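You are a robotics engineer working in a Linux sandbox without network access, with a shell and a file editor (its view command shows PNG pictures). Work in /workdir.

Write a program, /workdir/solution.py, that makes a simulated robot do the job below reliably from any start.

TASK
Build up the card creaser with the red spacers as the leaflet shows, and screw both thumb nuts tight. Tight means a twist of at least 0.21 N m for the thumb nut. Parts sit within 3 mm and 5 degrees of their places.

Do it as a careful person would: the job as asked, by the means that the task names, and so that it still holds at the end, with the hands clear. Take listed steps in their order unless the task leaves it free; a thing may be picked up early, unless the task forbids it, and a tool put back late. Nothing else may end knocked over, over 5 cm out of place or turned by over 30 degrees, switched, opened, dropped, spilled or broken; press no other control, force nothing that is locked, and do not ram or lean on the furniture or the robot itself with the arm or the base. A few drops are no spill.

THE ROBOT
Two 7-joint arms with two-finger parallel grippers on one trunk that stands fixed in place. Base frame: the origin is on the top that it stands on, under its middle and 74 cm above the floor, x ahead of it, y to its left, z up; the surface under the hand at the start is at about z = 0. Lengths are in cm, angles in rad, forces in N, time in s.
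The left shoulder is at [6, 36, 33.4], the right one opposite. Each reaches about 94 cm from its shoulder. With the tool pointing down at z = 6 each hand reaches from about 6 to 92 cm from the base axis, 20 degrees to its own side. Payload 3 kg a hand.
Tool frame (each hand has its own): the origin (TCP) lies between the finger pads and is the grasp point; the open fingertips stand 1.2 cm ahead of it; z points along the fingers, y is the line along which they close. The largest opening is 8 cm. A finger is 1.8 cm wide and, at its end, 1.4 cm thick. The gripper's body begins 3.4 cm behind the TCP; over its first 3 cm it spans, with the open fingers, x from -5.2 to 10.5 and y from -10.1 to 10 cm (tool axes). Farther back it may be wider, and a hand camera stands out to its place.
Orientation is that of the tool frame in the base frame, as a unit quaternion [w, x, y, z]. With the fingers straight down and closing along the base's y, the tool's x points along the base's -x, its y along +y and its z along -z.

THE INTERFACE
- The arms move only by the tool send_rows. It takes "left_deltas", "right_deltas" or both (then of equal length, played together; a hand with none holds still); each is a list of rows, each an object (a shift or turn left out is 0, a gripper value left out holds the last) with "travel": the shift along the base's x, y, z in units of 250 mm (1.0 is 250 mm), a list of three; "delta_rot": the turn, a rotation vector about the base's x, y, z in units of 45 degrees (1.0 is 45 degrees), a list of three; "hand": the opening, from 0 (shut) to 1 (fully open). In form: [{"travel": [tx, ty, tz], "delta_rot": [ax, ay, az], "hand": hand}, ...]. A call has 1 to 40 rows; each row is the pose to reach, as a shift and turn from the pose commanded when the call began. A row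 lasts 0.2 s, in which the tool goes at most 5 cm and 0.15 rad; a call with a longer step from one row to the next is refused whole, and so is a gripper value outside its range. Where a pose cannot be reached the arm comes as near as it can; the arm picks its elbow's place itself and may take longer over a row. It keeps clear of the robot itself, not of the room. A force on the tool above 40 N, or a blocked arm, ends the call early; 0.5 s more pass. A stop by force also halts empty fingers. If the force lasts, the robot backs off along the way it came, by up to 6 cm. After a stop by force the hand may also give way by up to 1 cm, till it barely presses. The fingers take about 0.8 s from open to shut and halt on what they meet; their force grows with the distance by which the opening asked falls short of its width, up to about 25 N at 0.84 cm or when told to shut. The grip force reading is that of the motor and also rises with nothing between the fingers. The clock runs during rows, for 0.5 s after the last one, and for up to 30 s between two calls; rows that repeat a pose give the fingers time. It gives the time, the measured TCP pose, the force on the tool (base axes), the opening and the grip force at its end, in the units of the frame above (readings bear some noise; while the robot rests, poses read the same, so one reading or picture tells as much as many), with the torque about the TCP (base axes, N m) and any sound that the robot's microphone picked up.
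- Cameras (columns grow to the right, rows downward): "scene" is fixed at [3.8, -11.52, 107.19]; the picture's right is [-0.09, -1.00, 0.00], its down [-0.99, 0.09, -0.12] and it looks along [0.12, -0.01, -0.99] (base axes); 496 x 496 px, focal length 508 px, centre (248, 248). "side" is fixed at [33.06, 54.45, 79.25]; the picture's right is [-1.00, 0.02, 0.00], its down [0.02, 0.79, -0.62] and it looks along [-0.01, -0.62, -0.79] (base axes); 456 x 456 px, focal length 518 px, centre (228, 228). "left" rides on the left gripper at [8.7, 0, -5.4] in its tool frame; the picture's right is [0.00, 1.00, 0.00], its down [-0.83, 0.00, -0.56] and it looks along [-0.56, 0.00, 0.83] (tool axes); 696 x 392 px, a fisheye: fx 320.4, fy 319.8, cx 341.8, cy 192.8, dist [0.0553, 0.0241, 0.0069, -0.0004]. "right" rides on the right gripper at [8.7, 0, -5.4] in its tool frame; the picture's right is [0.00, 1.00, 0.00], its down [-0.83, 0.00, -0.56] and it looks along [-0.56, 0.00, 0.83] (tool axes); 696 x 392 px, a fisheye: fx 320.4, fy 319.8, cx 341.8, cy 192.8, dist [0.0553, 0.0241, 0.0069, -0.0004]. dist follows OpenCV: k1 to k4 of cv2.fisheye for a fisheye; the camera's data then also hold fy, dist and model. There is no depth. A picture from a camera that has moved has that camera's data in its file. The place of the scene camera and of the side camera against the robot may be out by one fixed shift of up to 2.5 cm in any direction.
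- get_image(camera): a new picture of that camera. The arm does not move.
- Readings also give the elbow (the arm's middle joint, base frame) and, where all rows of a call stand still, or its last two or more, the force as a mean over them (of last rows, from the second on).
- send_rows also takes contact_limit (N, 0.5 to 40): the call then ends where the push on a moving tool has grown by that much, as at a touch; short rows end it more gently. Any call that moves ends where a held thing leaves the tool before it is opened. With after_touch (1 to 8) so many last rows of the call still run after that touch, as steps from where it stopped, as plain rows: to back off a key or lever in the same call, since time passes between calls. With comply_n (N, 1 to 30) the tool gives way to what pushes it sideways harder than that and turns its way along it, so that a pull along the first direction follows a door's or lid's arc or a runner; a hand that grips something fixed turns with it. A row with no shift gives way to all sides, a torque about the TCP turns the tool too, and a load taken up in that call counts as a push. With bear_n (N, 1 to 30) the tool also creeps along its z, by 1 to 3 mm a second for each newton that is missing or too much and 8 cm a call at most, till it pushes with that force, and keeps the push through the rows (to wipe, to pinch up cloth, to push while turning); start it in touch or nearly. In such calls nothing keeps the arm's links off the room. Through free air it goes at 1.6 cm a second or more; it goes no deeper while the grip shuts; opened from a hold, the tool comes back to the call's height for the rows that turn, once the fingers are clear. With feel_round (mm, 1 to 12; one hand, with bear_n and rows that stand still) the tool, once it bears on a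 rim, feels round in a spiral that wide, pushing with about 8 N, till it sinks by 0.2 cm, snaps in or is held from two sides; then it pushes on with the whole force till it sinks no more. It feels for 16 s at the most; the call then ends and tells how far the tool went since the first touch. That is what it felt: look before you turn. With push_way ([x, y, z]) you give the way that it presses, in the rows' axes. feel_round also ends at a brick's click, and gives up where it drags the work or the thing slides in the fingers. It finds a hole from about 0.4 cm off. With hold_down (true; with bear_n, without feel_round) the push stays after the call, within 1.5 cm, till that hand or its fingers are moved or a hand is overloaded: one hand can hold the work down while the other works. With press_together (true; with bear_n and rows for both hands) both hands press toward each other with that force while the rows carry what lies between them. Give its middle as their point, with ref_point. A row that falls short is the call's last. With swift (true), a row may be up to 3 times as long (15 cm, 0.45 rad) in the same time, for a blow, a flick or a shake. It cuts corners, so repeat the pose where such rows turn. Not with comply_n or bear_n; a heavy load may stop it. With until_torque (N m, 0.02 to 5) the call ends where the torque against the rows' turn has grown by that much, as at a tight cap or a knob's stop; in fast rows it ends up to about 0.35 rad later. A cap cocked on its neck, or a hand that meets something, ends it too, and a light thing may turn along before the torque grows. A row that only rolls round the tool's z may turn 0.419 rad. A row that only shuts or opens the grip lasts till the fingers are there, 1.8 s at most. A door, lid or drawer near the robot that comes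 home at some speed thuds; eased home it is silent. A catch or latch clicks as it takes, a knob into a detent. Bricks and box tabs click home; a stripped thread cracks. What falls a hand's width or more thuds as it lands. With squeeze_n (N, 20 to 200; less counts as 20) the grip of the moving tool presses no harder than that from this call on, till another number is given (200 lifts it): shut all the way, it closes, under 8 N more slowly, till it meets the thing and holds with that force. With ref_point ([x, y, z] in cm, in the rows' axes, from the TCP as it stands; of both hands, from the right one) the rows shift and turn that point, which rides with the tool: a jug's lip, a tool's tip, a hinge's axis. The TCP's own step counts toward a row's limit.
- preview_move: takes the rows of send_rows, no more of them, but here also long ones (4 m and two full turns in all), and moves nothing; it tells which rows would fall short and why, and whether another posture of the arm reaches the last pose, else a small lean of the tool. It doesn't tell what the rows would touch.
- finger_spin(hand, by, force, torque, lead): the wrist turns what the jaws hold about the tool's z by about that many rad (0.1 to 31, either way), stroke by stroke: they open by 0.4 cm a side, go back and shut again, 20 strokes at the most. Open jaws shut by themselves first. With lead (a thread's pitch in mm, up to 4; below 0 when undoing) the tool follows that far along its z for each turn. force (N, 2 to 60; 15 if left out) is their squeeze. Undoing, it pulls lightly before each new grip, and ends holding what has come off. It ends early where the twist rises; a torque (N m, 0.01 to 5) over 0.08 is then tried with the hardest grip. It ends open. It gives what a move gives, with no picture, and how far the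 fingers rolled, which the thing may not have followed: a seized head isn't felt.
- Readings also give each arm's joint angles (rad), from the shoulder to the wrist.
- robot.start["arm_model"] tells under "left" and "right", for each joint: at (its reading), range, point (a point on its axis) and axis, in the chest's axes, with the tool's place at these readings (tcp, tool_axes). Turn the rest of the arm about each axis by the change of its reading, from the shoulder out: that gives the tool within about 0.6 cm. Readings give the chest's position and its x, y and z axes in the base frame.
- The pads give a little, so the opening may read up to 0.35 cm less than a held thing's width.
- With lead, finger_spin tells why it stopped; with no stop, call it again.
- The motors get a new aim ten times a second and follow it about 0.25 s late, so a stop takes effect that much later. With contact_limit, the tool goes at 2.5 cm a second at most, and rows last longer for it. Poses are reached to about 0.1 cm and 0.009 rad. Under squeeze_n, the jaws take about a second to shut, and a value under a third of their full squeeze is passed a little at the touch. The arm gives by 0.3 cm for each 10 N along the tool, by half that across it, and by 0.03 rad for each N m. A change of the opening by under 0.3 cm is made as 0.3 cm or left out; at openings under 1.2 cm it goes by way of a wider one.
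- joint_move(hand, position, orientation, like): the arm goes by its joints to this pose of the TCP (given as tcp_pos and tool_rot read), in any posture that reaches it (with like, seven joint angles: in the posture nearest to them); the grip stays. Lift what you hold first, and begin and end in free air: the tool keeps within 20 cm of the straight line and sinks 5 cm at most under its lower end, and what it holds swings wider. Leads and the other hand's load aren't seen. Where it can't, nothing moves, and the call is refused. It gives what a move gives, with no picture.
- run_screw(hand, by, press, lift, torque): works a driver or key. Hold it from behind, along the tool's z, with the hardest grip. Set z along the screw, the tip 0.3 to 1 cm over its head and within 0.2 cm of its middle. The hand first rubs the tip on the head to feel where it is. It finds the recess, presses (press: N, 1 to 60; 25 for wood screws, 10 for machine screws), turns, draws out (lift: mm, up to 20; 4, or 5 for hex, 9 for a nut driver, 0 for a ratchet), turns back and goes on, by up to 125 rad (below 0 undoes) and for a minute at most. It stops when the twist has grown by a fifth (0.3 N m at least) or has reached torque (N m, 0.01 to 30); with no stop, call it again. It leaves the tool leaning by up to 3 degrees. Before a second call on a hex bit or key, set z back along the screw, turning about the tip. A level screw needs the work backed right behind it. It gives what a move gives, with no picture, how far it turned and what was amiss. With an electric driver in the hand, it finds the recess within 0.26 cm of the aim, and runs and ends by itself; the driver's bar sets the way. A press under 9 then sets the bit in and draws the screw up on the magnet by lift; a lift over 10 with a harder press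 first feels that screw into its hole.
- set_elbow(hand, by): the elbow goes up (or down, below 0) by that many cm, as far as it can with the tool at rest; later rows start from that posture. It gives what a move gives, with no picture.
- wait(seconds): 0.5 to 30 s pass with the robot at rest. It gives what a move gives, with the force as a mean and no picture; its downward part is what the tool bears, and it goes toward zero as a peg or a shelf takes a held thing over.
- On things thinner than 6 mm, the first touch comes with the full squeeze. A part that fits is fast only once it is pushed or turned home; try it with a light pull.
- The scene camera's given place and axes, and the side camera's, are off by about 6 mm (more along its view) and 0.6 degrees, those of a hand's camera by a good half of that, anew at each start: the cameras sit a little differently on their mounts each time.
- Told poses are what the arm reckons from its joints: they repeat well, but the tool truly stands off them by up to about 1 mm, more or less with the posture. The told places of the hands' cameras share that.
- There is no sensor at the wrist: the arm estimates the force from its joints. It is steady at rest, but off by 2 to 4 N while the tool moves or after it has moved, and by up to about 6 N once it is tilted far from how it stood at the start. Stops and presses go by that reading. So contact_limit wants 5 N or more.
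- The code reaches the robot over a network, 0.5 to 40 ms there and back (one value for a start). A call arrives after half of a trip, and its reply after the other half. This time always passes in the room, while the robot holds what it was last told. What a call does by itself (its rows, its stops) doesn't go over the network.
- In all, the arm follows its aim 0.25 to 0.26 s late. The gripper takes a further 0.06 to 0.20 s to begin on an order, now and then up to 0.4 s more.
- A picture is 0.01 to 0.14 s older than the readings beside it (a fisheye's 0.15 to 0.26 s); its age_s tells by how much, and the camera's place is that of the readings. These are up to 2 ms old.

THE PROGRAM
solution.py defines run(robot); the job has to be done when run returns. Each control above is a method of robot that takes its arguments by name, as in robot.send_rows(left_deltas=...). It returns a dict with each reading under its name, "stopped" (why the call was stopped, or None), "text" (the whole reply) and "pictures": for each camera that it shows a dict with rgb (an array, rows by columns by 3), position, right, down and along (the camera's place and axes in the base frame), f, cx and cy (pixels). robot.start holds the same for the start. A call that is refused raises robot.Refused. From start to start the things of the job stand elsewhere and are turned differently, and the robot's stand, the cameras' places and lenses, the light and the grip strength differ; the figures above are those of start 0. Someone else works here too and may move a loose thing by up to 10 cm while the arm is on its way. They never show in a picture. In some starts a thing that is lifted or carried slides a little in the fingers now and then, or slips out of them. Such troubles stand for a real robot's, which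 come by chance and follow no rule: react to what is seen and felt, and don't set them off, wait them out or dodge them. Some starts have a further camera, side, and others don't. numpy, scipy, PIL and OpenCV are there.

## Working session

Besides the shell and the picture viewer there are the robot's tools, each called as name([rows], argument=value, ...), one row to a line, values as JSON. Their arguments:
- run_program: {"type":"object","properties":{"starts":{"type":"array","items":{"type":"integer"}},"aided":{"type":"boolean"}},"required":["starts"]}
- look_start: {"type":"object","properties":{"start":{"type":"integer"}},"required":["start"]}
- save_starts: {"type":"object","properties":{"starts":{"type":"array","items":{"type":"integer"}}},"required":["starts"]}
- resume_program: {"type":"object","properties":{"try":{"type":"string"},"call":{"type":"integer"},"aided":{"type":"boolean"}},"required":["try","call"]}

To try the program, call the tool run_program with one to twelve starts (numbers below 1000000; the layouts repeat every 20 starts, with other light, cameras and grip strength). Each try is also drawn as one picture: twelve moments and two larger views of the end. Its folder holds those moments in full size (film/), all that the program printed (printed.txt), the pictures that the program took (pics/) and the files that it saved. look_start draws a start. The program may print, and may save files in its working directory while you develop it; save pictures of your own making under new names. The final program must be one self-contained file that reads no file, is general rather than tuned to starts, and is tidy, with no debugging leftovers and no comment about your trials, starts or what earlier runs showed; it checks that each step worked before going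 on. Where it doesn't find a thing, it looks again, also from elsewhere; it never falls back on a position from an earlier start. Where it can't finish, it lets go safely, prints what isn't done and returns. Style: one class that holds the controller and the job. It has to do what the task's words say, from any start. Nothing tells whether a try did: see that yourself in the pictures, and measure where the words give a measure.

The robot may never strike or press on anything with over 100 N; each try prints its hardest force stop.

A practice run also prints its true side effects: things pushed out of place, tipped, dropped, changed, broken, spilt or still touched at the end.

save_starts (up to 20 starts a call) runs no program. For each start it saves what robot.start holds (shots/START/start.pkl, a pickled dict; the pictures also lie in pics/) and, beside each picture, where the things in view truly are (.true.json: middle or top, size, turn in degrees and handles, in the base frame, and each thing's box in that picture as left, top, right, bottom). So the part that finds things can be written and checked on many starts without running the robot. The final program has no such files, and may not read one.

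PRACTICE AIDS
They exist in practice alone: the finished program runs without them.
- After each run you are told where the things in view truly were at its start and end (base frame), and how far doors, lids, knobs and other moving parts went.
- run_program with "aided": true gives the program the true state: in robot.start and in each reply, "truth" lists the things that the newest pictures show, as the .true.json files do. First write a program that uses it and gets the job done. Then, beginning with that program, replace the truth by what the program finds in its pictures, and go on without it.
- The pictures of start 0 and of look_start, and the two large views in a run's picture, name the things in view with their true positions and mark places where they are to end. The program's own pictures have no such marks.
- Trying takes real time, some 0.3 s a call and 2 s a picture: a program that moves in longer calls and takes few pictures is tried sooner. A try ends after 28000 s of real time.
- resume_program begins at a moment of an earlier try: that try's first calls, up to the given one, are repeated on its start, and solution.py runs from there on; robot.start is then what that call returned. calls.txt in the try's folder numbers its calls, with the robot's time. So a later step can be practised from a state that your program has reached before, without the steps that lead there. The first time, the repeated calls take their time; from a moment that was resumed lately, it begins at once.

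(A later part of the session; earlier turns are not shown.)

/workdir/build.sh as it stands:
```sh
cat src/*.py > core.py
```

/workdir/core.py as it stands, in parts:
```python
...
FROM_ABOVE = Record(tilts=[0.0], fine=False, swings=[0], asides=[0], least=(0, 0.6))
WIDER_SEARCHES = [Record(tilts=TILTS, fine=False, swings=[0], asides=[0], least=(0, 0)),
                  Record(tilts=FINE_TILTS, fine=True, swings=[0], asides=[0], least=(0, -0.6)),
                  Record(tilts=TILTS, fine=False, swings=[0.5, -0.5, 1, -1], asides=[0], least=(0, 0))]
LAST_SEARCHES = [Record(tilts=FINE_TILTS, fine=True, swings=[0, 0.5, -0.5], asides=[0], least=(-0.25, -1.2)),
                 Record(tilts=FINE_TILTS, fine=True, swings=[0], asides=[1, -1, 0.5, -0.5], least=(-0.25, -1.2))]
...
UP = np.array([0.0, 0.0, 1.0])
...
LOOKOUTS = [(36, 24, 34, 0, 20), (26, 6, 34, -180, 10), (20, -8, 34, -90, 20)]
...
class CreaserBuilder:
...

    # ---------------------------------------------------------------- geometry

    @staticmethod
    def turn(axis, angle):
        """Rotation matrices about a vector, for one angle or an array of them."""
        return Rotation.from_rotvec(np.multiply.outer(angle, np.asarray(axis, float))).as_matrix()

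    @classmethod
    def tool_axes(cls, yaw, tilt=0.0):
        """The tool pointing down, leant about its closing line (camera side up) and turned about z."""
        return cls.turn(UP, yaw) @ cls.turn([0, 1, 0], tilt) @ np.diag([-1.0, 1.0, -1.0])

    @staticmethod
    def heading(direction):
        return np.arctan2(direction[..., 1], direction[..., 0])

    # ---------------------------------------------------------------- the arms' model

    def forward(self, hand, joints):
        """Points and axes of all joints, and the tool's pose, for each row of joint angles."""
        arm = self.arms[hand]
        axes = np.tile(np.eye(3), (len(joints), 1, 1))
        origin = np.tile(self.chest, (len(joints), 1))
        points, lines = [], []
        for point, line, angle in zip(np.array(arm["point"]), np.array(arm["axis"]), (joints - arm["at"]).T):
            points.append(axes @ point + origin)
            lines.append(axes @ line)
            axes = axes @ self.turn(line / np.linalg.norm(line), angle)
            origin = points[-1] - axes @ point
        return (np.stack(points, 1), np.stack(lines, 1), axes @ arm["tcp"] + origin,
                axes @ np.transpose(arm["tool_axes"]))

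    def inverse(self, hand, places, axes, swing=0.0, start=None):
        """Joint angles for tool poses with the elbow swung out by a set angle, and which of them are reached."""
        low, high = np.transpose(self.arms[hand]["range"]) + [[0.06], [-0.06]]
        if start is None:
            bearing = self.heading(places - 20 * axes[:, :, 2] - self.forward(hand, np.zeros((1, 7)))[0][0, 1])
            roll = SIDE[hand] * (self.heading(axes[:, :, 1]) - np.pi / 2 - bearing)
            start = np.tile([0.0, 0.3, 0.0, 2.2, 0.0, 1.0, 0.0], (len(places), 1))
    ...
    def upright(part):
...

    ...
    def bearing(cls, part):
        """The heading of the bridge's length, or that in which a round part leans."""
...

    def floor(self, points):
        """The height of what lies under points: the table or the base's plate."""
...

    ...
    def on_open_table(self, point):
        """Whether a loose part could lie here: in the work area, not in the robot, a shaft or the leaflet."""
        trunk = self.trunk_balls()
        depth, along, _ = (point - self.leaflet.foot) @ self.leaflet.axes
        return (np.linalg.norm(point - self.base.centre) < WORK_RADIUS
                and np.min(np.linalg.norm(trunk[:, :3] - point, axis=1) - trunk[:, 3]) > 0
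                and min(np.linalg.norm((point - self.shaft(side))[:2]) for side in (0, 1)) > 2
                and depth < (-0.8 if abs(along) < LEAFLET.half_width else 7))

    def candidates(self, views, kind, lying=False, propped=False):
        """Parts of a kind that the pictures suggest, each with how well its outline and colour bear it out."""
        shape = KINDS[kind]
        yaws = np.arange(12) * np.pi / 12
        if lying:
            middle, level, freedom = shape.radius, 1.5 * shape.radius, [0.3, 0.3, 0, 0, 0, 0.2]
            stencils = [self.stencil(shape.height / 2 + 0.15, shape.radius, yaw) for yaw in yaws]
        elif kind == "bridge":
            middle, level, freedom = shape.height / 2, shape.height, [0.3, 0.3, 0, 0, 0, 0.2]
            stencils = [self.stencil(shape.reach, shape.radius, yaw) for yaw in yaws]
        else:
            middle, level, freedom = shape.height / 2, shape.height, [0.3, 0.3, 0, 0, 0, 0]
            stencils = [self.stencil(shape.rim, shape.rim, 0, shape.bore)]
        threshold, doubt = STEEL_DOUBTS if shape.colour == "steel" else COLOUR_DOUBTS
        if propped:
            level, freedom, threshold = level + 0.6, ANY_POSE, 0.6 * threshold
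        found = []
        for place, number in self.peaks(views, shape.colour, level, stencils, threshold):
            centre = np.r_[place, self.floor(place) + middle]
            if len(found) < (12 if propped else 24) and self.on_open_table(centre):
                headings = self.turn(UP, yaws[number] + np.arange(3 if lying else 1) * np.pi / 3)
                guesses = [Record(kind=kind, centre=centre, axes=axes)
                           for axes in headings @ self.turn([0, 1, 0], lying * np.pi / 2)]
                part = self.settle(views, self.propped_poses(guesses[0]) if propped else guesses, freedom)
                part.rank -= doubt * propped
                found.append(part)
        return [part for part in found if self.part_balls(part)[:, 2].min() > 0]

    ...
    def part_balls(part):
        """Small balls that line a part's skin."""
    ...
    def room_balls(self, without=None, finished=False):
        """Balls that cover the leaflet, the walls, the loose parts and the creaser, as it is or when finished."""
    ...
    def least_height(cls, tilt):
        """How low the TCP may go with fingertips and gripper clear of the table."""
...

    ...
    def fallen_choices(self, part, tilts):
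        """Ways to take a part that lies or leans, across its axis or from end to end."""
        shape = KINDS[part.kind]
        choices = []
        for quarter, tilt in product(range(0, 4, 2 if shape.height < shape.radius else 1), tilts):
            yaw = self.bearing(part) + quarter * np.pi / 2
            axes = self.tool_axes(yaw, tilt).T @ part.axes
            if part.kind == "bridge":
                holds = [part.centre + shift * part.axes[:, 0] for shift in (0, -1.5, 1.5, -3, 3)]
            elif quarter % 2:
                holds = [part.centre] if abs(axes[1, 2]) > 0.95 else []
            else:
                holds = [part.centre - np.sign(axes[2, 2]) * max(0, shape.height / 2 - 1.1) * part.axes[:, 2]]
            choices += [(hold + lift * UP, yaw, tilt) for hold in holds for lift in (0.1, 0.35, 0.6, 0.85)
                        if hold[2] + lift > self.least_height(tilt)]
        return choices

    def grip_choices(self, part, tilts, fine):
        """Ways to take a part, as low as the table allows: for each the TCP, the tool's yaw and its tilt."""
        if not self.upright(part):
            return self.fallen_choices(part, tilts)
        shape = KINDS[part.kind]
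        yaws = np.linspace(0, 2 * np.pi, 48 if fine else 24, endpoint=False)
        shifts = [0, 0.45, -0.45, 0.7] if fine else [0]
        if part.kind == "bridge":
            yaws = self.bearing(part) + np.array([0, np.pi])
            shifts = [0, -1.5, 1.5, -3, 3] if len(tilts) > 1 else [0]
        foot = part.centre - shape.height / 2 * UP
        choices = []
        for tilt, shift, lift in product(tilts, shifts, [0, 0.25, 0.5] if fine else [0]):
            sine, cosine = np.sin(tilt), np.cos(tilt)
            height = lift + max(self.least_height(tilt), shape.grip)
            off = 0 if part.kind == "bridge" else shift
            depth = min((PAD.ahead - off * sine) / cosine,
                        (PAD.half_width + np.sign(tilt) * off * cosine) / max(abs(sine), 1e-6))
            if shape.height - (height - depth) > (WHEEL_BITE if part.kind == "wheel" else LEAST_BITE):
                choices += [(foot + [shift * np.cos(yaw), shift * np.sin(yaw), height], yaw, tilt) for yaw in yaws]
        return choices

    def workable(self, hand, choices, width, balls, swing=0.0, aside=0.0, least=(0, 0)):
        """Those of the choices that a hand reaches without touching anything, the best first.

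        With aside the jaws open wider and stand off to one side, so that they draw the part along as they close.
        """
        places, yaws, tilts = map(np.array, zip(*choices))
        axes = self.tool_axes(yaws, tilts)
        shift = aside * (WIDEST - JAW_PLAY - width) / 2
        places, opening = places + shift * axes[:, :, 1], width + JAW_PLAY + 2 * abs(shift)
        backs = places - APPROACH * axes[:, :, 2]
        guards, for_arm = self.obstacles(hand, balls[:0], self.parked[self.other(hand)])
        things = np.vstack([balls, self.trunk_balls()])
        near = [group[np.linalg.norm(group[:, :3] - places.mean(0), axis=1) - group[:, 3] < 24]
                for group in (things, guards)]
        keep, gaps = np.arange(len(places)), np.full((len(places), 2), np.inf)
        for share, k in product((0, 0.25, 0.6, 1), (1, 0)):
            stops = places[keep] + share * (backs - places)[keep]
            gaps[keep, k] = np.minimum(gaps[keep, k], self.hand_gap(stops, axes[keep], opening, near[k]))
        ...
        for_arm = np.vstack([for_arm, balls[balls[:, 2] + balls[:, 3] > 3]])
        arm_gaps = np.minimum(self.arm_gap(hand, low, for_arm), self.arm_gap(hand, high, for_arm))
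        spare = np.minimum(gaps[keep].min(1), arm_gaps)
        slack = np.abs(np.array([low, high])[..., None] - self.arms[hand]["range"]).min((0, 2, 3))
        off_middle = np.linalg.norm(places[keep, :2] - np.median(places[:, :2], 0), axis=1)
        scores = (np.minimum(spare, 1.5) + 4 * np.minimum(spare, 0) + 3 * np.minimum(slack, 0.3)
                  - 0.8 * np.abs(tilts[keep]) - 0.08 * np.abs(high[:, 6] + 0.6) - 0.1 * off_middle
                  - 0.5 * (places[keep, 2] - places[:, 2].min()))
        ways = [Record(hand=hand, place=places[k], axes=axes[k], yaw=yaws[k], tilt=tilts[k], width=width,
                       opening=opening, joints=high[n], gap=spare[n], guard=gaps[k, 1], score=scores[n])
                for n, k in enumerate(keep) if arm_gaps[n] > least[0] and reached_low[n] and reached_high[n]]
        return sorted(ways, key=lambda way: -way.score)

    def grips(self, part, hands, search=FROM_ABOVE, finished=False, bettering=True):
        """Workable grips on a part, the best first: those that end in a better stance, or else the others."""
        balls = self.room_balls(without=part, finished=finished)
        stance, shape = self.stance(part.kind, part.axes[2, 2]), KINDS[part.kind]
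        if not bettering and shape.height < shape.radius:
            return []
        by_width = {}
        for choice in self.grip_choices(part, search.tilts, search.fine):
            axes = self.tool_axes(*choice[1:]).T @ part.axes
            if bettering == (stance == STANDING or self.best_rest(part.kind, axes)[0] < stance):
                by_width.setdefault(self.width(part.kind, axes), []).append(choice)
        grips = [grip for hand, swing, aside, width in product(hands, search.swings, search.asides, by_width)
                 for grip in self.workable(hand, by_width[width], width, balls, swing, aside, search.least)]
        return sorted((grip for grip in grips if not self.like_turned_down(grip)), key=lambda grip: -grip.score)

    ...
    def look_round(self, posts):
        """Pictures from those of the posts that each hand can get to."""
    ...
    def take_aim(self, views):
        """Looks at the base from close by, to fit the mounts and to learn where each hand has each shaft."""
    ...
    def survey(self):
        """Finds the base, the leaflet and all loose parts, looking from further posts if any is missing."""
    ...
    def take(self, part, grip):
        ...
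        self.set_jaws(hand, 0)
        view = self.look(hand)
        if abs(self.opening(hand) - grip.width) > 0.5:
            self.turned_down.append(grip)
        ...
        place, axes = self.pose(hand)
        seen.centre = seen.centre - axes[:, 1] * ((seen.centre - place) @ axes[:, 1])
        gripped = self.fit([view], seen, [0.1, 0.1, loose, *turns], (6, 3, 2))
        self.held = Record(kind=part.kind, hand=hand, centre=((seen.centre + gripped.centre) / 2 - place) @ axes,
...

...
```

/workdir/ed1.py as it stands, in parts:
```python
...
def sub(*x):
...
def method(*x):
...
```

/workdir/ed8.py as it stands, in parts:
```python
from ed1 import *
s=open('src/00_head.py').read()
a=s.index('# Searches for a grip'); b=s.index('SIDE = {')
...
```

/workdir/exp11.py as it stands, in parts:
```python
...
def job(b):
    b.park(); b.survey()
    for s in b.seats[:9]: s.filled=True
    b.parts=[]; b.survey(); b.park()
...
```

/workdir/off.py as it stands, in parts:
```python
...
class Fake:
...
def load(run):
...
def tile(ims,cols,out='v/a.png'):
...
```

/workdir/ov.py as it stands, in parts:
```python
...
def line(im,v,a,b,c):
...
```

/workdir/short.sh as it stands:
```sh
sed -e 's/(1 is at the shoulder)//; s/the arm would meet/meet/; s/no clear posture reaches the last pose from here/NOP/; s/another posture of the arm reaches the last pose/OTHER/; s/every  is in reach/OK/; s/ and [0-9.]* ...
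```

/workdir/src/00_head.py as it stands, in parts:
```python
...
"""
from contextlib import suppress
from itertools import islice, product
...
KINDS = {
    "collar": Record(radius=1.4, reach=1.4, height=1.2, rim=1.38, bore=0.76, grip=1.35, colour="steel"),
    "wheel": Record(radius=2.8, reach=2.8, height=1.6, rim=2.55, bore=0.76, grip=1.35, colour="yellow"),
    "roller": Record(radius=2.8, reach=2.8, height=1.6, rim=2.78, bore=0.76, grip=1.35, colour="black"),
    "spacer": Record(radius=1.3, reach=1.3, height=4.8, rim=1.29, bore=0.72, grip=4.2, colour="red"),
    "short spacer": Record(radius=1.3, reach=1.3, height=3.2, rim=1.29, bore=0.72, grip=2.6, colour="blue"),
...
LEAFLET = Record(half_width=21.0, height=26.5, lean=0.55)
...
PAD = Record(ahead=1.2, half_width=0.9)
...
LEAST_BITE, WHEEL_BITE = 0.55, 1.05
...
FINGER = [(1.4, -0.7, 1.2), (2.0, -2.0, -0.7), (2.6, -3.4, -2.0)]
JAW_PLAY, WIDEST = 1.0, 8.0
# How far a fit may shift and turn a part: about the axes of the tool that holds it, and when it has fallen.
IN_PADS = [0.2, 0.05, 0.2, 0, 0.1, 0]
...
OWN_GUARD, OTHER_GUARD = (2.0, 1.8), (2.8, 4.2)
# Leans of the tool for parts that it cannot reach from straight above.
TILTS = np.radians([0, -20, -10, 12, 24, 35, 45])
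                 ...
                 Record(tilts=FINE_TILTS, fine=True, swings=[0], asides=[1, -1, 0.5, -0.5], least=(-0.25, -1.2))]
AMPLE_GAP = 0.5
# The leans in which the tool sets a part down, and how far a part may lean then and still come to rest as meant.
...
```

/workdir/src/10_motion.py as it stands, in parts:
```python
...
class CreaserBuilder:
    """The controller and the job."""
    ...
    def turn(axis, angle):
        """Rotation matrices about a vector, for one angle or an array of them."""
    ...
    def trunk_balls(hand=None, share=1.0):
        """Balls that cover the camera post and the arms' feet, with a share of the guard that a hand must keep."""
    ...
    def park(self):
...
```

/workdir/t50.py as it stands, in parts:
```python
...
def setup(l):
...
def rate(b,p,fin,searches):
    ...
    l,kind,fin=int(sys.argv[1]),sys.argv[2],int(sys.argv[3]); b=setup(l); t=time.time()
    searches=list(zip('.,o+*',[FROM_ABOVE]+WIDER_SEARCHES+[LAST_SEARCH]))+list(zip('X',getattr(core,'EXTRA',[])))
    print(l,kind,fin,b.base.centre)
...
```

```bash
cd /workdir; python - <<'E'
s=open('exp11.py').read()
s=s.replace("    b.park(); b.survey()\n","""    import pickle; S=pickle.load(open('/workdir/snaps.pkl','rb'))[14]; b.base=S['base']; b.leaflet=S['leaflet']
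    b.park(); b.take_aim(b.look_round(LOOKOUTS)); print(b.base.centre,b.aims)
""")
open('exp11.py','w').write(s)
E
```

```text
(no output)
```

resume_program(try="036_start154", call=453)

```text
start 154: the program ran to its end; ended at 1982 s after 688 calls; force stops 0; side effects: none; picture: runs/038_start154/film.png
truly, at the start (base frame, cm): steel collar middle [21.3, -26.9, 0.6], turned 158.0 degrees; creasing wheel middle [24.3, 4.5, 0.8], turned -173.0 degrees; long spacer middle [43.0, 11.3, 2.4], turned 13.0 degrees; creasing wheel middle [31.2, 27.9, 0.8], turned -84.0 degrees; steel collar middle [33.8, -37.0, 0.6], turned 173.0 degrees; steel collar middle [12.2, -21.1, 0.6], turned 70.0 degrees; rubber roller middle [24.2, -34.9, 0.8], turned 44.0 degrees; long spacer middle [35.9, -29.6, 2.4], turned -125.0 degrees; rubber roller middle [36.2, -6.6, 0.8], turned 119.0 degrees; steel collar middle [4.6, -15.5, 0.6], turned -50.0 degrees; shaft bridge middle [33.8, -45.0, 0.5], turned -133.0 degrees; thumb nut middle [29.6, 15.0, 0.9], turned 92.0 degrees; thumb nut middle [11.7, -5.2, 0.9], turned -159.0 degrees; creaser leaflet middle [57.8, -13.7, 13.3], turned -92.0 degrees; short spacer middle [25.0, -45.0, 1.6], turned -90.0 degrees
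truly, at the end (base frame, cm): steel collar middle [15.0, -26.7, 0.6], turned 155.0 degrees; creasing wheel middle [23.5, -10.2, 3.4], turned -173.0 degrees; long spacer middle [23.5, -15.9, 6.6], turned -1.0 degrees; creasing wheel middle [23.5, -10.1, 9.8], turned -130.0 degrees; steel collar middle [23.5, -15.9, 2.0], turned -70.0 degrees; steel collar middle [23.5, -10.2, 2.0], turned 29.0 degrees; rubber roller middle [23.5, -15.9, 9.8], turned 29.0 degrees; long spacer middle [23.5, -10.2, 6.6], turned -109.0 degrees; rubber roller middle [23.5, -15.8, 3.4], turned 136.0 degrees; steel collar middle [23.5, -10.1, 11.2], turned 73.0 degrees; shaft bridge middle [33.8, -45.0, 0.5], turned -133.0 degrees; thumb nut middle [29.6, 15.0, 0.9], turned 92.0 degrees; thumb nut middle [11.7, -5.2, 0.9], turned -159.0 degrees
[ 23.48 -12.98   0.7 ] {('left', 0): array([ 0.01,  0.01, -0.01]), ('left', 1): array([0.02, 0.01, 0.05])}
[ 14.99 -26.75   0.6 ]
20
58
[122] Setback: no hand gets at a collar.
[175] Setback: no hand gets at a collar.
[250] Setback: no hand gets at a collar.
[299] Setback: the collar is no longer where it was.
[352] Setback: the collar is no longer where it was.
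[404] Setback: the collar is no longer where it was.
[458] Setback: no hand gets at a collar.
[508] Setback: the collar is no longer where it was.
[560] Setback: the collar is no longer where it was.
[611] Setback: the collar is no longer where it was.
[666] Setback: the right hand cannot get down to [51.  8.  5.].
[686] Setback: the jaws did not close on the collar.
[688] Not done: collar, bridge, nut, nut
real 1603 s
```

```bash
cd /workdir; grep PV runs/038_start154/trace.txt | cut -c1-260 | sed 's/would fall short//; s/no clear posture reaches the last pose from here/NC/; s/rad about the base axes//' | head -50; grep -v "PV\|fit " runs/038_start154/trace.txt | cut -c1-330 | tail -50
```

```text
[79 t731 r76] PV ('left', 262, -18, -0.0) -1.08 -1.08 [ 15.05 -26.31   1.57] --  1.5 cm and 0.035 rad; NC; it does with the tool turned by [-0.262, 0.035, 0.0] )
[80 t731 r76] PV ('left', 262, -21, 0.0) -1.12 -1.12 [ 14.99 -26.75   1.84] --  1.7 cm and 0.035 rad; NC; it does with the tool turned by [-0.262, 0.035, 0.0] )
[81 t731 r77] PV ('left', 255, -14, 0.0) -1.17 -1.17 [ 15.11 -26.32   1.53] -- .9 cm and 0.035 rad; NC; it does with the tool turned by [-0.14, 0.227, -0.052] )
[82 t731 r77] PV ('left', 255, -18, 0.0) -1.23 -1.23 [ 14.99 -26.75   1.82] -- .1 cm and 0.052 rad; NC; it does with the tool turned by [-0.14, 0.209, -0.052] )
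[83 t731 r77] PV ('left', 262, -14, -0.0) -1.37 -1.37 [ 15.05 -26.31   1.53] -- 8 cm and 0.035 rad; NC; it does with the tool turned by [-0.157, 0.209, -0.052] )
[84 t731 r78] PV ('left', 270, -21, -0.0) -1.92 -1.92 [ 14.99 -26.3    1.59] -- by 1.3 cm and 0.017 rad; NC; it does with the tool turned by [-0.262, 0.0, 0.0] )
[85 t731 r78] PV ('left', 270, -18, -0.0) -2.11 -2.11 [ 14.99 -26.3    1.57] -- 8 cm and 0.035 rad; NC; it does with the tool turned by [-0.192, 0.175, -0.052] )
[86 t731 r83] PV ('left', 262, -18, 1.0) -1.00 -1.00 [ 16.03 -26.89   1.82] -- .0 cm and 0.017 rad; NC; it does with the tool turned by [0.035, 0.244, -0.087] )
[87 t731 r84] PV ('left', 262, -14, 1.1) -1.05 -1.05 [ 16.09 -26.44   1.53] -- 0.9 cm and 0.017 rad; NC; it does with the tool turned by [0.035, 0.244, -0.07] )
[88 t731 r84] PV ('left', 262, -14, 1.0) -1.28 -1.28 [ 16.03 -26.89   1.78] --  1.4 cm and 0.035 rad; NC; it does with the tool turned by [-0.262, 0.035, 0.0] )
[89 t731 r85] PV ('left', 262, -21, -1.1) -1.29 -1.29 [ 14.01 -26.17   1.59] --  1.9 cm and 0.035 rad; NC; it does with the tool turned by [-0.262, 0.035, 0.0] )
[90 t731 r85] PV ('left', 255, -21, -2.1) -1.36 -1.36 [ 13.08 -25.77   1.59] -- .1 cm and 0.052 rad; NC; it does with the tool turned by [-0.454, -0.244, 0.14] )
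[91 t731 r86] PV ('left', 270, -14, 2.1) -1.41 -1.41 [ 17.09 -26.3    1.53] -- 9 cm and 0.035 rad; NC; it does with the tool turned by [-0.192, 0.175, -0.052] )
[92 t731 r86] PV ('left', 262, -18, 1.1) -1.44 -1.44 [ 15.98 -27.34   1.82] --  1.5 cm and 0.035 rad; NC; it does with the tool turned by [-0.262, 0.035, 0.0] )
[93 t731 r87] PV ('left', 262, -18, -1.1) -1.44 -1.44 [ 14.01 -26.17   1.57] -- y 2.2 cm and 0.052 rad; NC; it does with the tool turned by [-0.524, 0.07, 0.0] )
[94 t731 r87] PV ('left', 270, -21, 1.1) -1.46 -1.46 [ 16.04 -26.3    1.59] --  1.3 cm and 0.017 rad; NC; it does with the tool turned by [0.0, 0.244, -0.087] )
[95 t731 r87] PV ('left', 247, -14, -2.1) -1.58 -1.58 [ 13.23 -25.53   1.53] -- 5 cm and 0.052 rad; NC; it does with the tool turned by [-0.471, -0.192, 0.087] )
[96 t731 r88] PV ('left', 270, -18, 1.1) -1.64 -1.64 [ 16.04 -26.3    1.57] -- 6 cm and 0.035 rad; NC; it does with the tool turned by [-0.192, 0.175, -0.052] )
[97 t731 r88] PV ('left', 255, -14, -1.0) -1.64 -1.64 [ 14.1  -26.05   1.53] -- y 2.5 cm and 0.052 rad; NC; it does with the tool turned by [-0.506, 0.14, 0.0] )
[98 t731 r89] PV ('left', 255, -18, -2.1) -1.65 -1.65 [ 13.08 -25.77   1.57] -- y 2.4 cm and 0.052 rad; NC; it does with the tool turned by [-0.506, 0.14, 0.0] )
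[99 t731 r89] PV ('left', 270, -18, 2.1) -1.65 -1.65 [ 17.09 -26.75   1.82] -- 1 cm and 0.035 rad; NC; it does with the tool turned by [-0.192, 0.175, -0.052] )
[100 t731 r90] PV ('left', 247, -18, -2.1) -1.65 -1.65 [ 13.05 -25.95   1.82] --  2.5 cm and 0.052 rad; NC; it does with the tool turned by [-0.489, 0.192, 0.0] )
[101 t731 r90] PV ('left', 255, -18, -1.1) -1.71 -1.71 [ 13.98 -26.48   1.82] -- y 2.6 cm and 0.052 rad; NC; it does with the tool turned by [-0.506, 0.14, 0.0] )
[102 t731 r91] PV ('left', 90, 16, -2.1) -1.73 -1.73 [ 17.09 -26.75   1.55] -- by 3.1 cm and 0.052 rad; NC; it does with the tool turned by [-0.524, 0.0, 0.0] )
[103 t731 r91] PV ('left', 262, -21, -2.1) -1.84 -1.84 [ 12.97 -26.03   1.59] -- y 2.4 cm and 0.052 rad; NC; it does with the tool turned by [-0.524, 0.07, 0.0] )
[104 t731 r92] PV ('left', 270, -14, 1.1) -1.88 -1.88 [ 16.04 -26.3    1.53] --  2.1 cm and 0.035 rad; NC; it does with the tool turned by [0.0, 0.506, -0.122] )
[105 t731 r92] PV ('left', 262, -18, -2.1) -1.98 -1.98 [ 12.97 -26.03   1.57] -- y 2.9 cm and 0.052 rad; NC; it does with the tool turned by [-0.524, 0.07, 0.0] )
[106 t731 r92] PV ('left', 278, -21, 2.1) -2.00 -2.00 [ 17.02 -26.03   1.59] -- 2.4 cm and 0.035 rad; NC; it does with the tool turned by [-0.209, 0.14, -0.07] )
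[107 t731 r93] PV ('left', 255, -14, -2.1) -2.00 -2.00 [ 13.08 -25.77   1.53] -- by 3.0 cm and 0.07 rad; NC; it does with the tool turned by [-0.506, 0.14, 0.0] )
[108 t731 r93] PV ('left', 255, -14, -1.1) -2.05 -2.05 [ 13.98 -26.48   1.53] -- by 3.0 cm and 0.07 rad; NC; it does with the tool turned by [-0.506, 0.14, 0.0] )
[109 t731 r94] PV ('left', 97, 16, -2.1) -2.06 -2.06 [ 16.98 -25.78   1.55] --  5.6 cm and 0.105 rad; NC; it does with the tool turned by [-0.524, -0.07, 0.0] )
[110 t731 r94] PV ('left', 90, 16, -1.1) -2.14 -2.14 [ 16.04 -26.05   1.55] -- 6 cm and 0.087 rad; NC; it does with the tool turned by [-0.192, 0.175, -0.052] )
[111 t731 r95] PV ('left', 278, -18, 2.1) -2.18 -2.18 [ 17.02 -26.03   1.57] -- .7 cm and 0.052 rad; NC; it does with the tool turned by [-0.07, 0.489, -0.157] )
[112 t731 r96] PV ('left', 278, -21, 1.0) -2.19 -2.19 [ 15.98 -26.17   1.59] -- .8 cm and 0.052 rad; NC; it does with the tool turned by [-0.07, 0.489, -0.192] )
[76 t723 r71] SURVEY [ 23.48 -12.98   0.7 ] {'l0': [0.1, 0.1, -0.1], 'l1': [0.2, 0.1, 0.5]} missing set() nut11.6,-5.2/0.97 nut29.5,15.0/0.96 sho24.9,19.0/0.92 sho25.0,-45.0/0.90 bri33.9,-45.0/1.00 col15.0,-26.8/0.88
[122 t731 r105] >>> Setback: no hand gets at a collar.
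[142 t768 r129] SURVEY [ 23.48 -12.98   0.7 ] {'l0': [0.1, 0.1, -0.1], 'l1': [0.2, 0.1, 0.5]} missing set() sho25.0,-45.0/0.95 nut11.6,-5.2/0.97 nut29.5,15.0/0.94 sho24.9,19.0/0.90 bri33.9,-45.0/1.00 col15.0,-26.8/0.85
[175 t784 r167] >>> Setback: no hand gets at a collar.
[218 t859 r225] SURVEY [ 23.48 -12.98   0.7 ] {'l0': [0.1, 0.1, -0.1], 'l1': [0.2, 0.1, 0.5]} missing set() sho24.9,19.0/0.96 nut29.5,15.0/0.95 bri33.9,-44.9/0.99 nut11.6,-5.2/0.97 sho25.0,-45.0/0.95 col15.0,-26.7/0.92
[250 t878 r261] >>> Setback: no hand gets at a collar.
[293 t954 r320] SURVEY [ 23.48 -12.98   0.7 ] {'l0': [0.1, 0.1, -0.1], 'l1': [0.2, 0.1, 0.5]} missing set() sho24.9,19.0/0.94 nut29.5,15.0/0.95 bri33.9,-44.9/1.00 nut11.6,-5.2/0.97 sho25.0,-45.0/0.95 col23.5,-4.5/0.62
[293 t954 r332] PICK collar [23.5  -4.47  0.6 ] left [270. -21.] gap 0.1 guard 5.6 up 1.0
[299 t982 r344]     seek take 52 [23.78 -3.96  0.6 ] d [2.84 5.05 0.  ] rot [0. 0. 0.] [0.31] 0.21
[299 t982 r344] >>> Setback: the collar is no longer where it was.
[345 t1082 r493] SURVEY [ 23.48 -12.98   0.7 ] {'l0': [0.1, 0.1, -0.1], 'l1': [0.2, 0.1, 0.5]} missing set() nut29.5,15.0/0.97 sho24.9,19.0/0.95 bri33.9,-44.9/1.00 nut11.6,-5.2/0.97 sho25.0,-45.0/0.94 col~23.5,-3.8/0.62
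[345 t1082 r498] PICK collar [23.53 -3.82  1.4 ] left [269. -20.] gap 0.2 guard 5.7 up 0.0
[352 t1124 r532]     seek take 65 [23.87 -4.2   1.4 ] d [ 3.4  -3.77  0.  ] rot [-7.9 -0.4  0.7] [0.36] 0.24
[352 t1124 r532] >>> Setback: the collar is no longer where it was.
[398 t1226 r683] SURVEY [ 23.48 -12.98   0.7 ] {'l0': [0.1, 0.1, -0.1], 'l1': [0.2, 0.1, 0.5]} missing set() nut29.5,15.0/0.94 sho24.9,19.0/0.94 bri33.9,-44.9/1.00 nut11.6,-5.2/0.98 sho25.0,-45.0/0.95 col~23.5,-3.9/0.73
[398 t1226 r688] PICK collar [23.52 -3.85  1.4 ] right [270. -20.] gap 0.2 guard 5.6 up 0.0
[404 t1262 r701]     seek take 78 [23.48 -3.32  1.4 ] d [-0.44  5.34  0.  ] rot [-0.2  5.9 -5.3] [0.28] 0.26
[404 t1262 r701] >>> Setback: the collar is no longer where it was.
[449 t1362 r863] SURVEY [ 23.48 -12.98   0.7 ] {'l0': [0.1, 0.1, -0.1], 'l1': [0.2, 0.1, 0.5]} missing set() sho24.9,19.0/0.94 nut29.5,15.0/0.95 bri33.9,-44.9/1.00 nut11.6,-5.2/0.98 sho25.0,-45.0/0.96 col15.0,-26.8/0.92
[458 t1362 r880] >>> Setback: no hand gets at a collar.
[502 t1494 r1039] SURVEY [ 23.48 -12.98   0.7 ] {'l0': [0.1, 0.1, -0.1], 'l1': [0.2, 0.1, 0.5]} missing set() sho24.9,19.0/0.95 nut29.5,15.0/0.95 bri33.9,-44.9/1.00 nut11.6,-5.2/0.98 sho25.0,-45.0/0.95 col~54.0,7.6/0.95
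[502 t1494 r1044] PICK collar [54.    7.57  3.36] left [96. 60.] gap 0.5 guard inf up 0.09
[508 t1533 r1059]     seek take 103 [54.14  7.89  3.36] d [1.45 3.19 0.  ] rot [-19.3  -0.6  -7.3] [0.44] 0.44
[508 t1533 r1059] >>> Setback: the collar is no longer where it was.
[554 t1634 r1212] SURVEY [ 23.48 -12.98   0.7 ] {'l0': [0.1, 0.1, -0.1], 'l1': [0.2, 0.1, 0.5]} missing set() sho24.9,19.0/0.96 sho25.0,-45.0/0.92 nut29.5,15.0/0.95 bri33.9,-45.0/1.00 nut11.6,-5.2/0.98 col23.3,-4.6/0.62
[554 t1634 r1227] PICK collar [23.34 -4.59  0.6 ] right [90. 51.] gap 0.0 guard 5.4 up 1.0
[560 t1675 r1243]     seek take 116 [23.3  -4.28  0.6 ] d [-0.41  3.05  0.  ] rot [0. 0. 0.] [0.33] 0.33
[560 t1675 r1243] >>> Setback: the collar is no longer where it was.
[605 t1774 r1398] SURVEY [ 23.48 -12.98   0.7 ] {'l0': [0.1, 0.1, -0.1], 'l1': [0.2, 0.1, 0.5]} missing set() nut29.5,15.0/0.96 sho25.0,-45.0/0.94 sho24.9,19.0/0.93 bri33.9,-44.9/0.99 nut11.6,-5.2/0.98 col~23.6,-3.8/0.69
[605 t1774 r1403] PICK collar [23.6  -3.81  1.4 ] left [269. -21.] gap 0.3 guard 5.7 up 0.0
[611 t1810 r1416]     seek take 129 [23.94 -3.73  1.4 ] d [3.43 0.83 0.  ] rot [-4.9 -0.   1.3] [0.33] 0.2
[611 t1810 r1416] >>> Setback: the collar is no longer where it was.
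[657 t1911 r1569] SURVEY [ 23.48 -12.98   0.7 ] {'l0': [0.1, 0.1, -0.1], 'l1': [0.2, 0.1, 0.5]} missing set() nut29.5,15.0/0.96 sho24.9,19.0/0.94 bri33.9,-44.9/1.00 nut11.7,-5.2/0.98 sho25.0,-45.0/0.94 col~54.6,7.6/0.95
[657 t1911 r1569] PICK collar [54.57  7.6   3.97] right [97. 51.] gap 0.2 guard inf up 0.1
[665 t1953 r1585]     seek take 142 [53.55  7.7   4.04] d [-10.25   0.95   0.63] rot [-17.6  -0.7  -8.2] [0.6] 0.6
[666 t1953 r1585] >>> Setback: the right hand cannot get down to [51.  8.  5.].
[666 t1953 r1585] PICK collar [54.57  7.6   3.97] left [97. 51.] gap 0.2 guard inf up 0.1
[677 t1968 r1594]     seek take 143 [53.56  8.11  6.83] d [-10.11   5.07  28.55] rot [-17.    0.2  -8.4] [0.6] 0.6
[686 t1978 r1601] >>> Setback: the jaws did not close on the collar.
[688 t1982 r1603] >>> Not done: collar, bridge, nut, nut
```

```bash
cd /workdir; export OMP_NUM_THREADS=1; python - <<'E'
from off import *
b=CreaserBuilder(Fake(14)); L=pickle.load(open('runs/038_start154/log.pkl','rb'))
print(pickle.loads(L[-1][3]['info']['snap'])['leaflet'])
tile([L[k][2]['rgb'] for k in(103,142,143,144)],2)
E
cat > t52.py <<'E'
from t50 import *
l,yaw=int(sys.argv[1]),np.radians(float(sys.argv[2])); b=setup(l); t=time.time()
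searches=list(zip('.,o+*XYZ',[FROM_ABOVE]+WIDER_SEARCHES+LAST_SEARCHES))
balls=np.vstack([b.room_balls(),b.trunk_balls()]); balls=balls[balls[:,2]-balls[:,3]<2]
def free2(p):
    q=b.part_balls(p)[:,:2]; return (np.linalg.norm(balls[:,:2]-q[:,None],axis=2)-balls[:,3]).min()>2.5 and b.floor(p.centre[:2])==0
for x in np.arange(32,-1,-2):
    print('%3d '%x+''.join(rate(b,p,1,searches) if free2(p) else ' ' for y in np.arange(50,-51,-2) for p in[Record(kind='bridge',centre=np.array([x,y,.5]),axes=b.turn(UP,yaw))]),flush=True)
print(time.time()-t)
E
(for y in 0 45; do timeout 270 python t52.py 5 $y; done > o1.txt 2>&1 & for y in 90 135; do timeout 270 python t52.py 5 $y; done > o2.txt 2>&1; wait); cat o1.txt o2.txt
```

```text
namespace(score=np.float32(0.14443564), foot=array([ 48.6, -13.6,   0. ]), axes=array([[ 1.  ,  0.03,  0.  ],
       [-0.03,  1.  ,  0.  ],
       [ 0.  ,  0.  ,  1.  ]]))
 32 ,,,,,,,,,    ........            ........    ,,,,,,
 30 ,,,,,,,,,    .......              ......,     ,,,,,
 28 ,,,,,,,,,    ......,              ,....,,     ,,,,,
 26 ,,,,,,,,,    ,.....,              ,...,,,     ,,,,,
 24 ,,,,,,,,,    ,.....,              ,..,,,,     ,,,,,
 22 ,,,,,,,,+    ,.....,              ,..,,,+     ,,,,,
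 20 ,,,,,,       ,.....,              ,..,,,,     ,,,,,
 18 ,,,,         ,,.....              ..,,,,       ,,,,
 16 ,,,         +,,,,....            .,,,,,         ,,,
 14 ,,           ,,,,..,,            .,,,,           ,,
 12 ,,           ,,,,,,,,,          ,,,,,,           ,,
 10 X             X,,,,,,,,     ,,,,,,+,X             X
  8 ?             ?X,,,,,,       ,,,,,X??             ?
  6 #             #?X,,,,,       ,,,,,X?#             #
  4 #             #?X,,,,         ,,,oX?#             #
  2 #             ##X,,,,         #X,*X##             #
  0 #             ##?X,X?         #X,X?##             #
40.76993107795715
 32 ,,,,,,,,,  .........           ,,,.......  ,,,,,,,,
 30 ,,,,,,,,    ........            ,,......    ,,,,,,,
 28 ,,,,,,,      ......              ,....,      ,,,,,,
 26 ,,,,,,,       .....               ....,       ,,,,,
 24 ,,,,,,,,       ....                ..,,,       ,,,,
 22 ,,,,,,,,,      .....               ..,,,,      ,,,,
 20 ,,,,,,,,,,    ,,....               ..,,,,,    ?X,,,
 18 ,,,      ,#  ?X,....,              .,,,      ##?XXX
 16 ,,        ####X,,...,,            .,,,        ####?
 14 ,          ###?X,..,,,*          ,,,,          ####
 12 ,           ###X,,,,,,XX#?####+,,.,,,           ###
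 10 ,            ##X+,,,,,,   ####Xo,,,,,            ##
  8               #?++,,,      ####+,,,,              #
  6               ##?+++,       ###++,,,              #
  4                ###++         ##++,,,               
  2                X####          X#+,,,               
  0                XX###           X#+,,               
84.39592170715332
 32 ,,,,,,,,,............            .........,,,,,,,,,
 30 ,,,,,,,,,,,,........              ......,,,,,,,,,,,
 28 ,,,,,,,        ....                ...,        ,,,,
 26 ,,,,,,,        ....                ...,        ,,,,
 24 ,,,,,,,        ....                ..,,        oX*X
 22 ,,,,,,X        ....                ..,,        X#X#
 20 ,,,,,X?##    ,.....                ..,,,,    ######
 18 ,,,,,?####,,,,,.....              ..,,,,,?#########
 16 ,,,         ,,,,....              .,,,,         ###
 14 ,,           ,,,,..,,,,,,###+,,,..,,,,           ##
 12 ,             ,,,.,,,,,+####*++o,.,,,             #
 10 ,             ,,,,,,,,,+###++o,,,,,,,             #
  8                ,,,,,,o+     +++++,,,               
  6                ,,,,,,         +++++o               
  4                 ,++,           #+++                
  2                 ++++           ##++                
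  0                 +*##           ##*+                
109.29418683052063
 32 ,,,,,,,,,..  .......,,,           ........,  ,,,,,,
 30 ,,,,,,,,,,    ......,,            ......,,    ,,,,,
 28 ,,,,,,,,,      .....,              ....,,      ,,,,
 26 ,,,,,,,,       .....               ...,,       ,,,,
 24 ,,,,,,,       .....                ..,,       ,,,,,
 22 ,,,,,,,      ,.....               ..,,,      ,,,,,,
 20 ,,,,,,*+    ,,.....               .,,,XX    ,,,,,,,
 18 ,XXXXX      ,,,....              ,.,XXX##       ,,,
 16 X?###        ,,,....            ,,,,X####        ++
 14 X?##          ,,,..,,          ,,.,X?###          #
 12 X##           ,,,.,,+?###?*XX,,,,,,X###           #
 10 X#            ,,,,,oX###X   ,,,,,,+X##            #
  8 X              ,,,,+####      ,,,++?#              
  6 X              ,,,o+###       ,+++?##              
  4                ,,,o+##         ++###               
  2                ,,,+#X          ###?X               
  0                ,,+#X           ##?X,               
91.13788747787476
```

View /workdir/v/a.png

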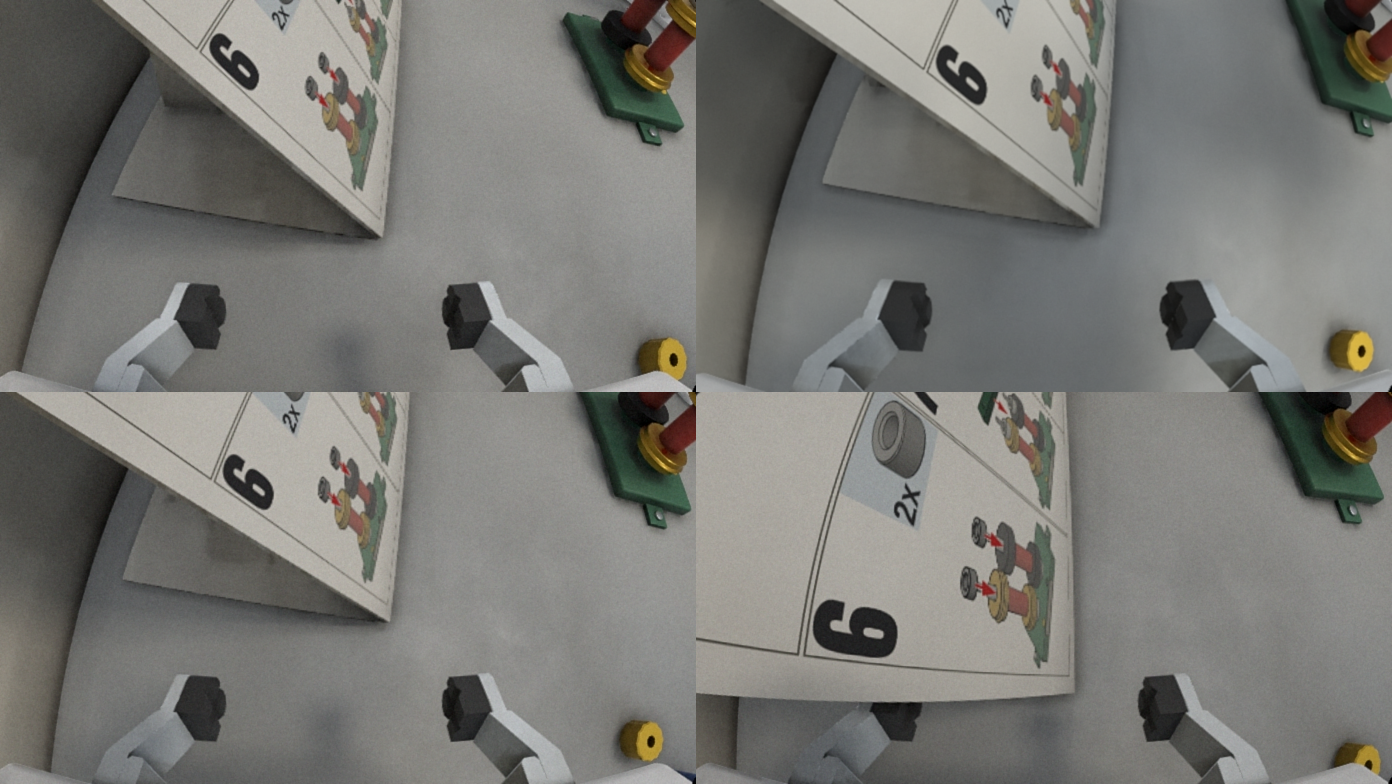

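```bash
cd /workdir; export OMP_NUM_THREADS=1; cat > ed24.py <<'E'
from ed1 import *
import re
s=open('src/00_head.py').read()
a=s.index('# Leans of the tool for parts'); b=s.index('AMPLE_GAP = ')
s=s[:a]+'''# What a search for a grip goes through: the tool's leans and number of headings, its shifts off a round part's middle
# and above the table, the elbow's swings, the jaws' offsets to one side and their skews against the bridge. pinch is
# how far short of a round part's widest place the pads may end, least the room to spare toward things and guards.
Search = namedtuple("Search", "tilts headings shifts lifts swings asides skews pinch least",
                    defaults=(np.radians([0, -20, -10, 12, 24, 35, 45]), 24, [0], [0], [0], [0], [0], 0, (0, 0)))
FROM_ABOVE = Search(tilts=[0.0], least=(0, 0.6))
FINE_SEARCH = Search(tilts=np.radians([0, -24, -21, -18, -14, -10, -5, 8, 16, 24, 32, 40, 45, 48, 51, 60]), headings=48,
                     shifts=[0, 0.45, -0.45, 0.7], lifts=[0, 0.25, 0.5], least=(0, -0.6))
WIDER_SEARCHES = [Search(), FINE_SEARCH, Search(swings=[0.5, -0.5, 1, -1])]
LAST_SEARCHES = [FINE_SEARCH._replace(least=(-0.25, -1.2), **more) for more in [
    {"swings": [0, 0.5, -0.5]},
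    {"asides": [1, -1, 0.5, -0.5]},
    {"skews": [0.3, -0.3, 0.55, -0.55, 0.75, -0.75]},
    {"shifts": [1, -1, 1.3, -1.3, -1.6], "pinch": 0.4, "swings": [0, 0.5, -0.5]}]]
'''+s[b:]
open('src/00_head.py','w').write(s)
sub("from contextlib import suppress","from collections import namedtuple\nfrom contextlib import suppress")
method('grip_choices','''
    @classmethod
    def bite(cls, shape, shift, height, tilt):
        """How much of a standing part's side the pads cover, with the TCP at a height and shifted off its middle."""
        side = (np.outer(np.arange(0.01, shape.height, 0.02) - height, UP) - [shift, 0, 0]) @ cls.tool_axes(0, tilt)
        return 0.02 * np.sum((np.abs(side[:, 0]) < PAD.half_width) & (side[:, 2] < PAD.ahead))

    def grip_choices(self, part, search):
        """Ways to take a part, as low as the table allows: for each the TCP, the tool's yaw and its tilt."""
        if not self.upright(part):
            return self.fallen_choices(part, search.tilts)
        shape = KINDS[part.kind]
        yaws, shifts = np.linspace(0, 2 * np.pi, search.headings, endpoint=False), search.shifts
        if part.kind == "bridge":
            yaws, shifts = self.bearing(part) + np.array([0, np.pi]), [0] if search is FROM_ABOVE else BRIDGE_HOLDS
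        foot = part.centre - shape.height / 2 * UP
        choices = []
        for tilt, shift, lift in product(search.tilts, shifts, search.lifts):
            height = lift + max(self.least_height(tilt), shape.grip)
            off = 0 if part.kind == "bridge" else shift - np.sign(shift) * search.pinch
            if self.bite(shape, off, height, tilt) > (WHEEL_BITE if part.kind == "wheel" else LEAST_BITE):
                choices += [(foot + [shift * np.cos(yaw), shift * np.sin(yaw), height], yaw, tilt) for yaw in yaws]
        return choices
''')
sub("for shift in (0, -1.5, 1.5, -3, 3)]","for shift in BRIDGE_HOLDS]")
sub("JAW_PLAY, WIDEST = 1.0, 8.0","JAW_PLAY, WIDEST = 1.0, 8.0\nBRIDGE_HOLDS = [0, -1.5, 1.5, -3, 3]")
sub('''swing=0.0, aside=0.0, least=(0, 0)):''','''swing=0.0, aside=0.0, skew=0.0, least=(0, 0)):''')
sub('''        With aside the jaws open wider and stand off to one side, so that they draw the part along as they close.
''','''        With aside or skew the jaws open wider and stand off to one side or askew: closing draws the part into line.
''')
sub('''        axes = self.tool_axes(yaws, tilts)
        shift = aside * (WIDEST - JAW_PLAY - width) / 2
        places, opening = places + shift * axes[:, :, 1], width + JAW_PLAY + 2 * abs(shift)
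''','''        axes = self.tool_axes(yaws + skew, tilts)
        shift = aside * (WIDEST - JAW_PLAY - width) / 2
        places, opening = places + shift * axes[:, :, 1], WIDEST if skew else width + JAW_PLAY + 2 * abs(shift)
''')
sub('''tilt=tilts[k], width=width,
                       opening=opening, joints''','''tilt=tilts[k], skew=skew, width=width,
                       opening=opening, joints''')
sub('''        if not bettering and shape.height < shape.radius:
            return []''','''        if (not bettering and shape.height < shape.radius) or (any(search.skews) and part.kind != "bridge"):
            return []''')
sub("self.grip_choices(part, search.tilts, search.fine)","self.grip_choices(part, search)")
sub('''        grips = [grip for hand, swing, aside, width in product(hands, search.swings, search.asides, by_width)
                 for grip in self.workable(hand, by_width[width], width, balls, swing, aside, search.least)]''','''        grips = [grip for hand, width, *manner in product(hands, by_width, search.swings, search.asides, search.skews)
                 for grip in self.workable(hand, by_width[width], width, balls, *manner, search.least)]''')
sub('''        seen.centre = seen.centre - axes[:, 1] * ((seen.centre - place) @ axes[:, 1])
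''','''        turn = self.turn(UP, grip.skew)
        seen.centre, seen.axes = place + axes @ ((turn @ (seen.centre - place)) @ axes * [1, 0, 1]), turn @ seen.axes
''')
sub("depth < (-0.8 if abs(along) < LEAFLET.half_width else 7))","depth < (-0.8 if abs(along) < LEAFLET.half_width + 3 else 7))")
sub("return [part for part in found if self.part_balls(part)[:, 2].min() > 0]","return [part for part in found if self.part_balls(part)[:, 2].min() > 0 and self.on_open_table(part.centre)]")
E
python ed24.py && sh build.sh && awk 'length>120' core.py; grep -n "TILTS\|\.fine" core.py
sed -i "s/WIDER_SEARCHES+\[LAST_SEARCH\]))+list.*/WIDER_SEARCHES+LAST_SEARCHES))/; s/zip('.,o+\*',/zip('.,o+*AKP',/" t50.py; sed -i "s/\*XYZ/*AKP/" t52.py
(for y in 45 90; do timeout 280 python t52.py 5 $y; done > o1.txt 2>&1 & timeout 560 python t50.py 14 collar 1 > o2.txt 2>&1; wait); cat o1.txt o2.txt
```

```text
84:RELEASE_TILTS, SAFE_LEAN = np.radians(np.arange(-27, 56)), np.radians(19)
856:                   if RELEASE_TILTS[0] - SAFE_LEAN < tilt < RELEASE_TILTS[-1] + SAFE_LEAN)
986:        for tilt in RELEASE_TILTS[np.abs(RELEASE_TILTS - rest) < SAFE_LEAN]:
 32 ,,,,,,,,,  .........           ,,,.......  ,,,,,,,,
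 30 ,,,,,,,,    ........            ,,......    ,,,,,,,
 28 ,,,,,,,      ......              ,....,      ,,,,,,
 26 ,,,,,,,       .....               ....,       ,,,,,
 24 ,,,,,,,,       ....                ..,,,       ,,,,
 22 ,,,,,,,,,      .....               ..,,,,      ,,,,
 20 ,,,,,,,,,,    ,,....               ..,,,,,    KA,,,
 18 ,,,      ,#  KA,....,              .,,,      #KKAAA
 16 ,,        ##KKA,,...,,            .,,,        #KKKK
 14 ,          #KKKA,..,,,*          ,,,,          ###K
 12 ,           #KKA,,,,,,AAK#KKKK+,,.,,,           ###
 10 ,            #KA+,,,,,,   #KKKAo,,,,,            ##
  8               KK++,,,      KKKK+,,,,              #
  6               KKK+++,       KKK++,,,              #
  4                KKK++         #K++,,,               
  2                A#KKK          AK+,,,               
  0                AAK#K           AK+,,               
119.79136633872986
 32 ,,,,,,,,,............            .........,,,,,,,,,
 30 ,,,,,,,,,,,,........              ......,,,,,,,,,,,
 28 ,,,,,,,        ....                ...,        ,,,,
 26 ,,,,,,,        ....                ...,        ,,,,
 24 ,,,,,,,        ....                ..,,        oA*A
 22 ,,,,,,A        ....                ..,,        AKAK
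 20 ,,,,,AKKK    ,.....                ..,,,,    KKKKKK
 18 ,,,,,KK##?,,,,,.....              ..,,,,,K##KKKKKKK
 16 ,,,         ,,,,....              .,,,,         KKK
 14 ,,           ,,,,..,,,,,,??#+,,,..,,,,           ##
 12 ,             ,,,.,,,,,+KK#K*++o,.,,,             #
 10 ,             ,,,,,,,,,+K#K++o,,,,,,,             #
  8                ,,,,,,o+     +++++,,,               
  6                ,,,,,,         +++++o               
  4                 ,++,           K+++                
  2                 ++++           KK++                
  0                 +*KK           K#*+                
141.43611979484558
14 collar 1 [ 23.48 -13.03   0.7 ]
 32 ,,,,,,,,,.................................,,,,,,,,,
 30 ,,,,,,,,,,,.................        ....,,,,,,,,,,,
 28 ,,,,,,,,,,,,,..  ..........          ..,,,,,,,,  ,,
 26 ,,,,,,,,,,,,,.    ........            ,,,,,,,,    ,
 24 ,,,,,,,,,,,,,,    ........            ,,,,,,,,    ,
 22 ,,,,,,,,,,,,,,.  .........            ,,,,,,,,A  ,,
 20 ,,,,,,,,,,,,,,.............          ,,,,,,,,oAAo,,
 18 ,,,,,ooooo,,,,,............          ,+o,ooooooo,,,
 16 ,,,oA?###?Ao,,,,............,o,,,,oAoo*o??###?Ao,,,
 14 ,,o?#     #?o,,,,..,,,,.....,,,,..,o,o?##     #?o,,
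 12 ,,A#       #A,,,,.,,,,,,,,,,,,,,,.,,,o?#       #A,,
 10 ,o?         ?o,,,,,,,,,,ooo,,,,,,,,,,o#         ?o,
  8 ,o#         #o,,,,,,,,,oA#Ao,,,,,,,,,*#         #o,
  6 ,A           A,,,,,,,,,A   A,,,,,,,,,A           A,
  4 ,A           P,,,,,,,,o     o,,,,,,,,?           A,
  2 ,P           ?o,,,,,,,       ,,,+,,,o?           P,
  0 ,?           #*,,,o,,,       ,,,Ao,,*#           ?,
311.8931086063385
```

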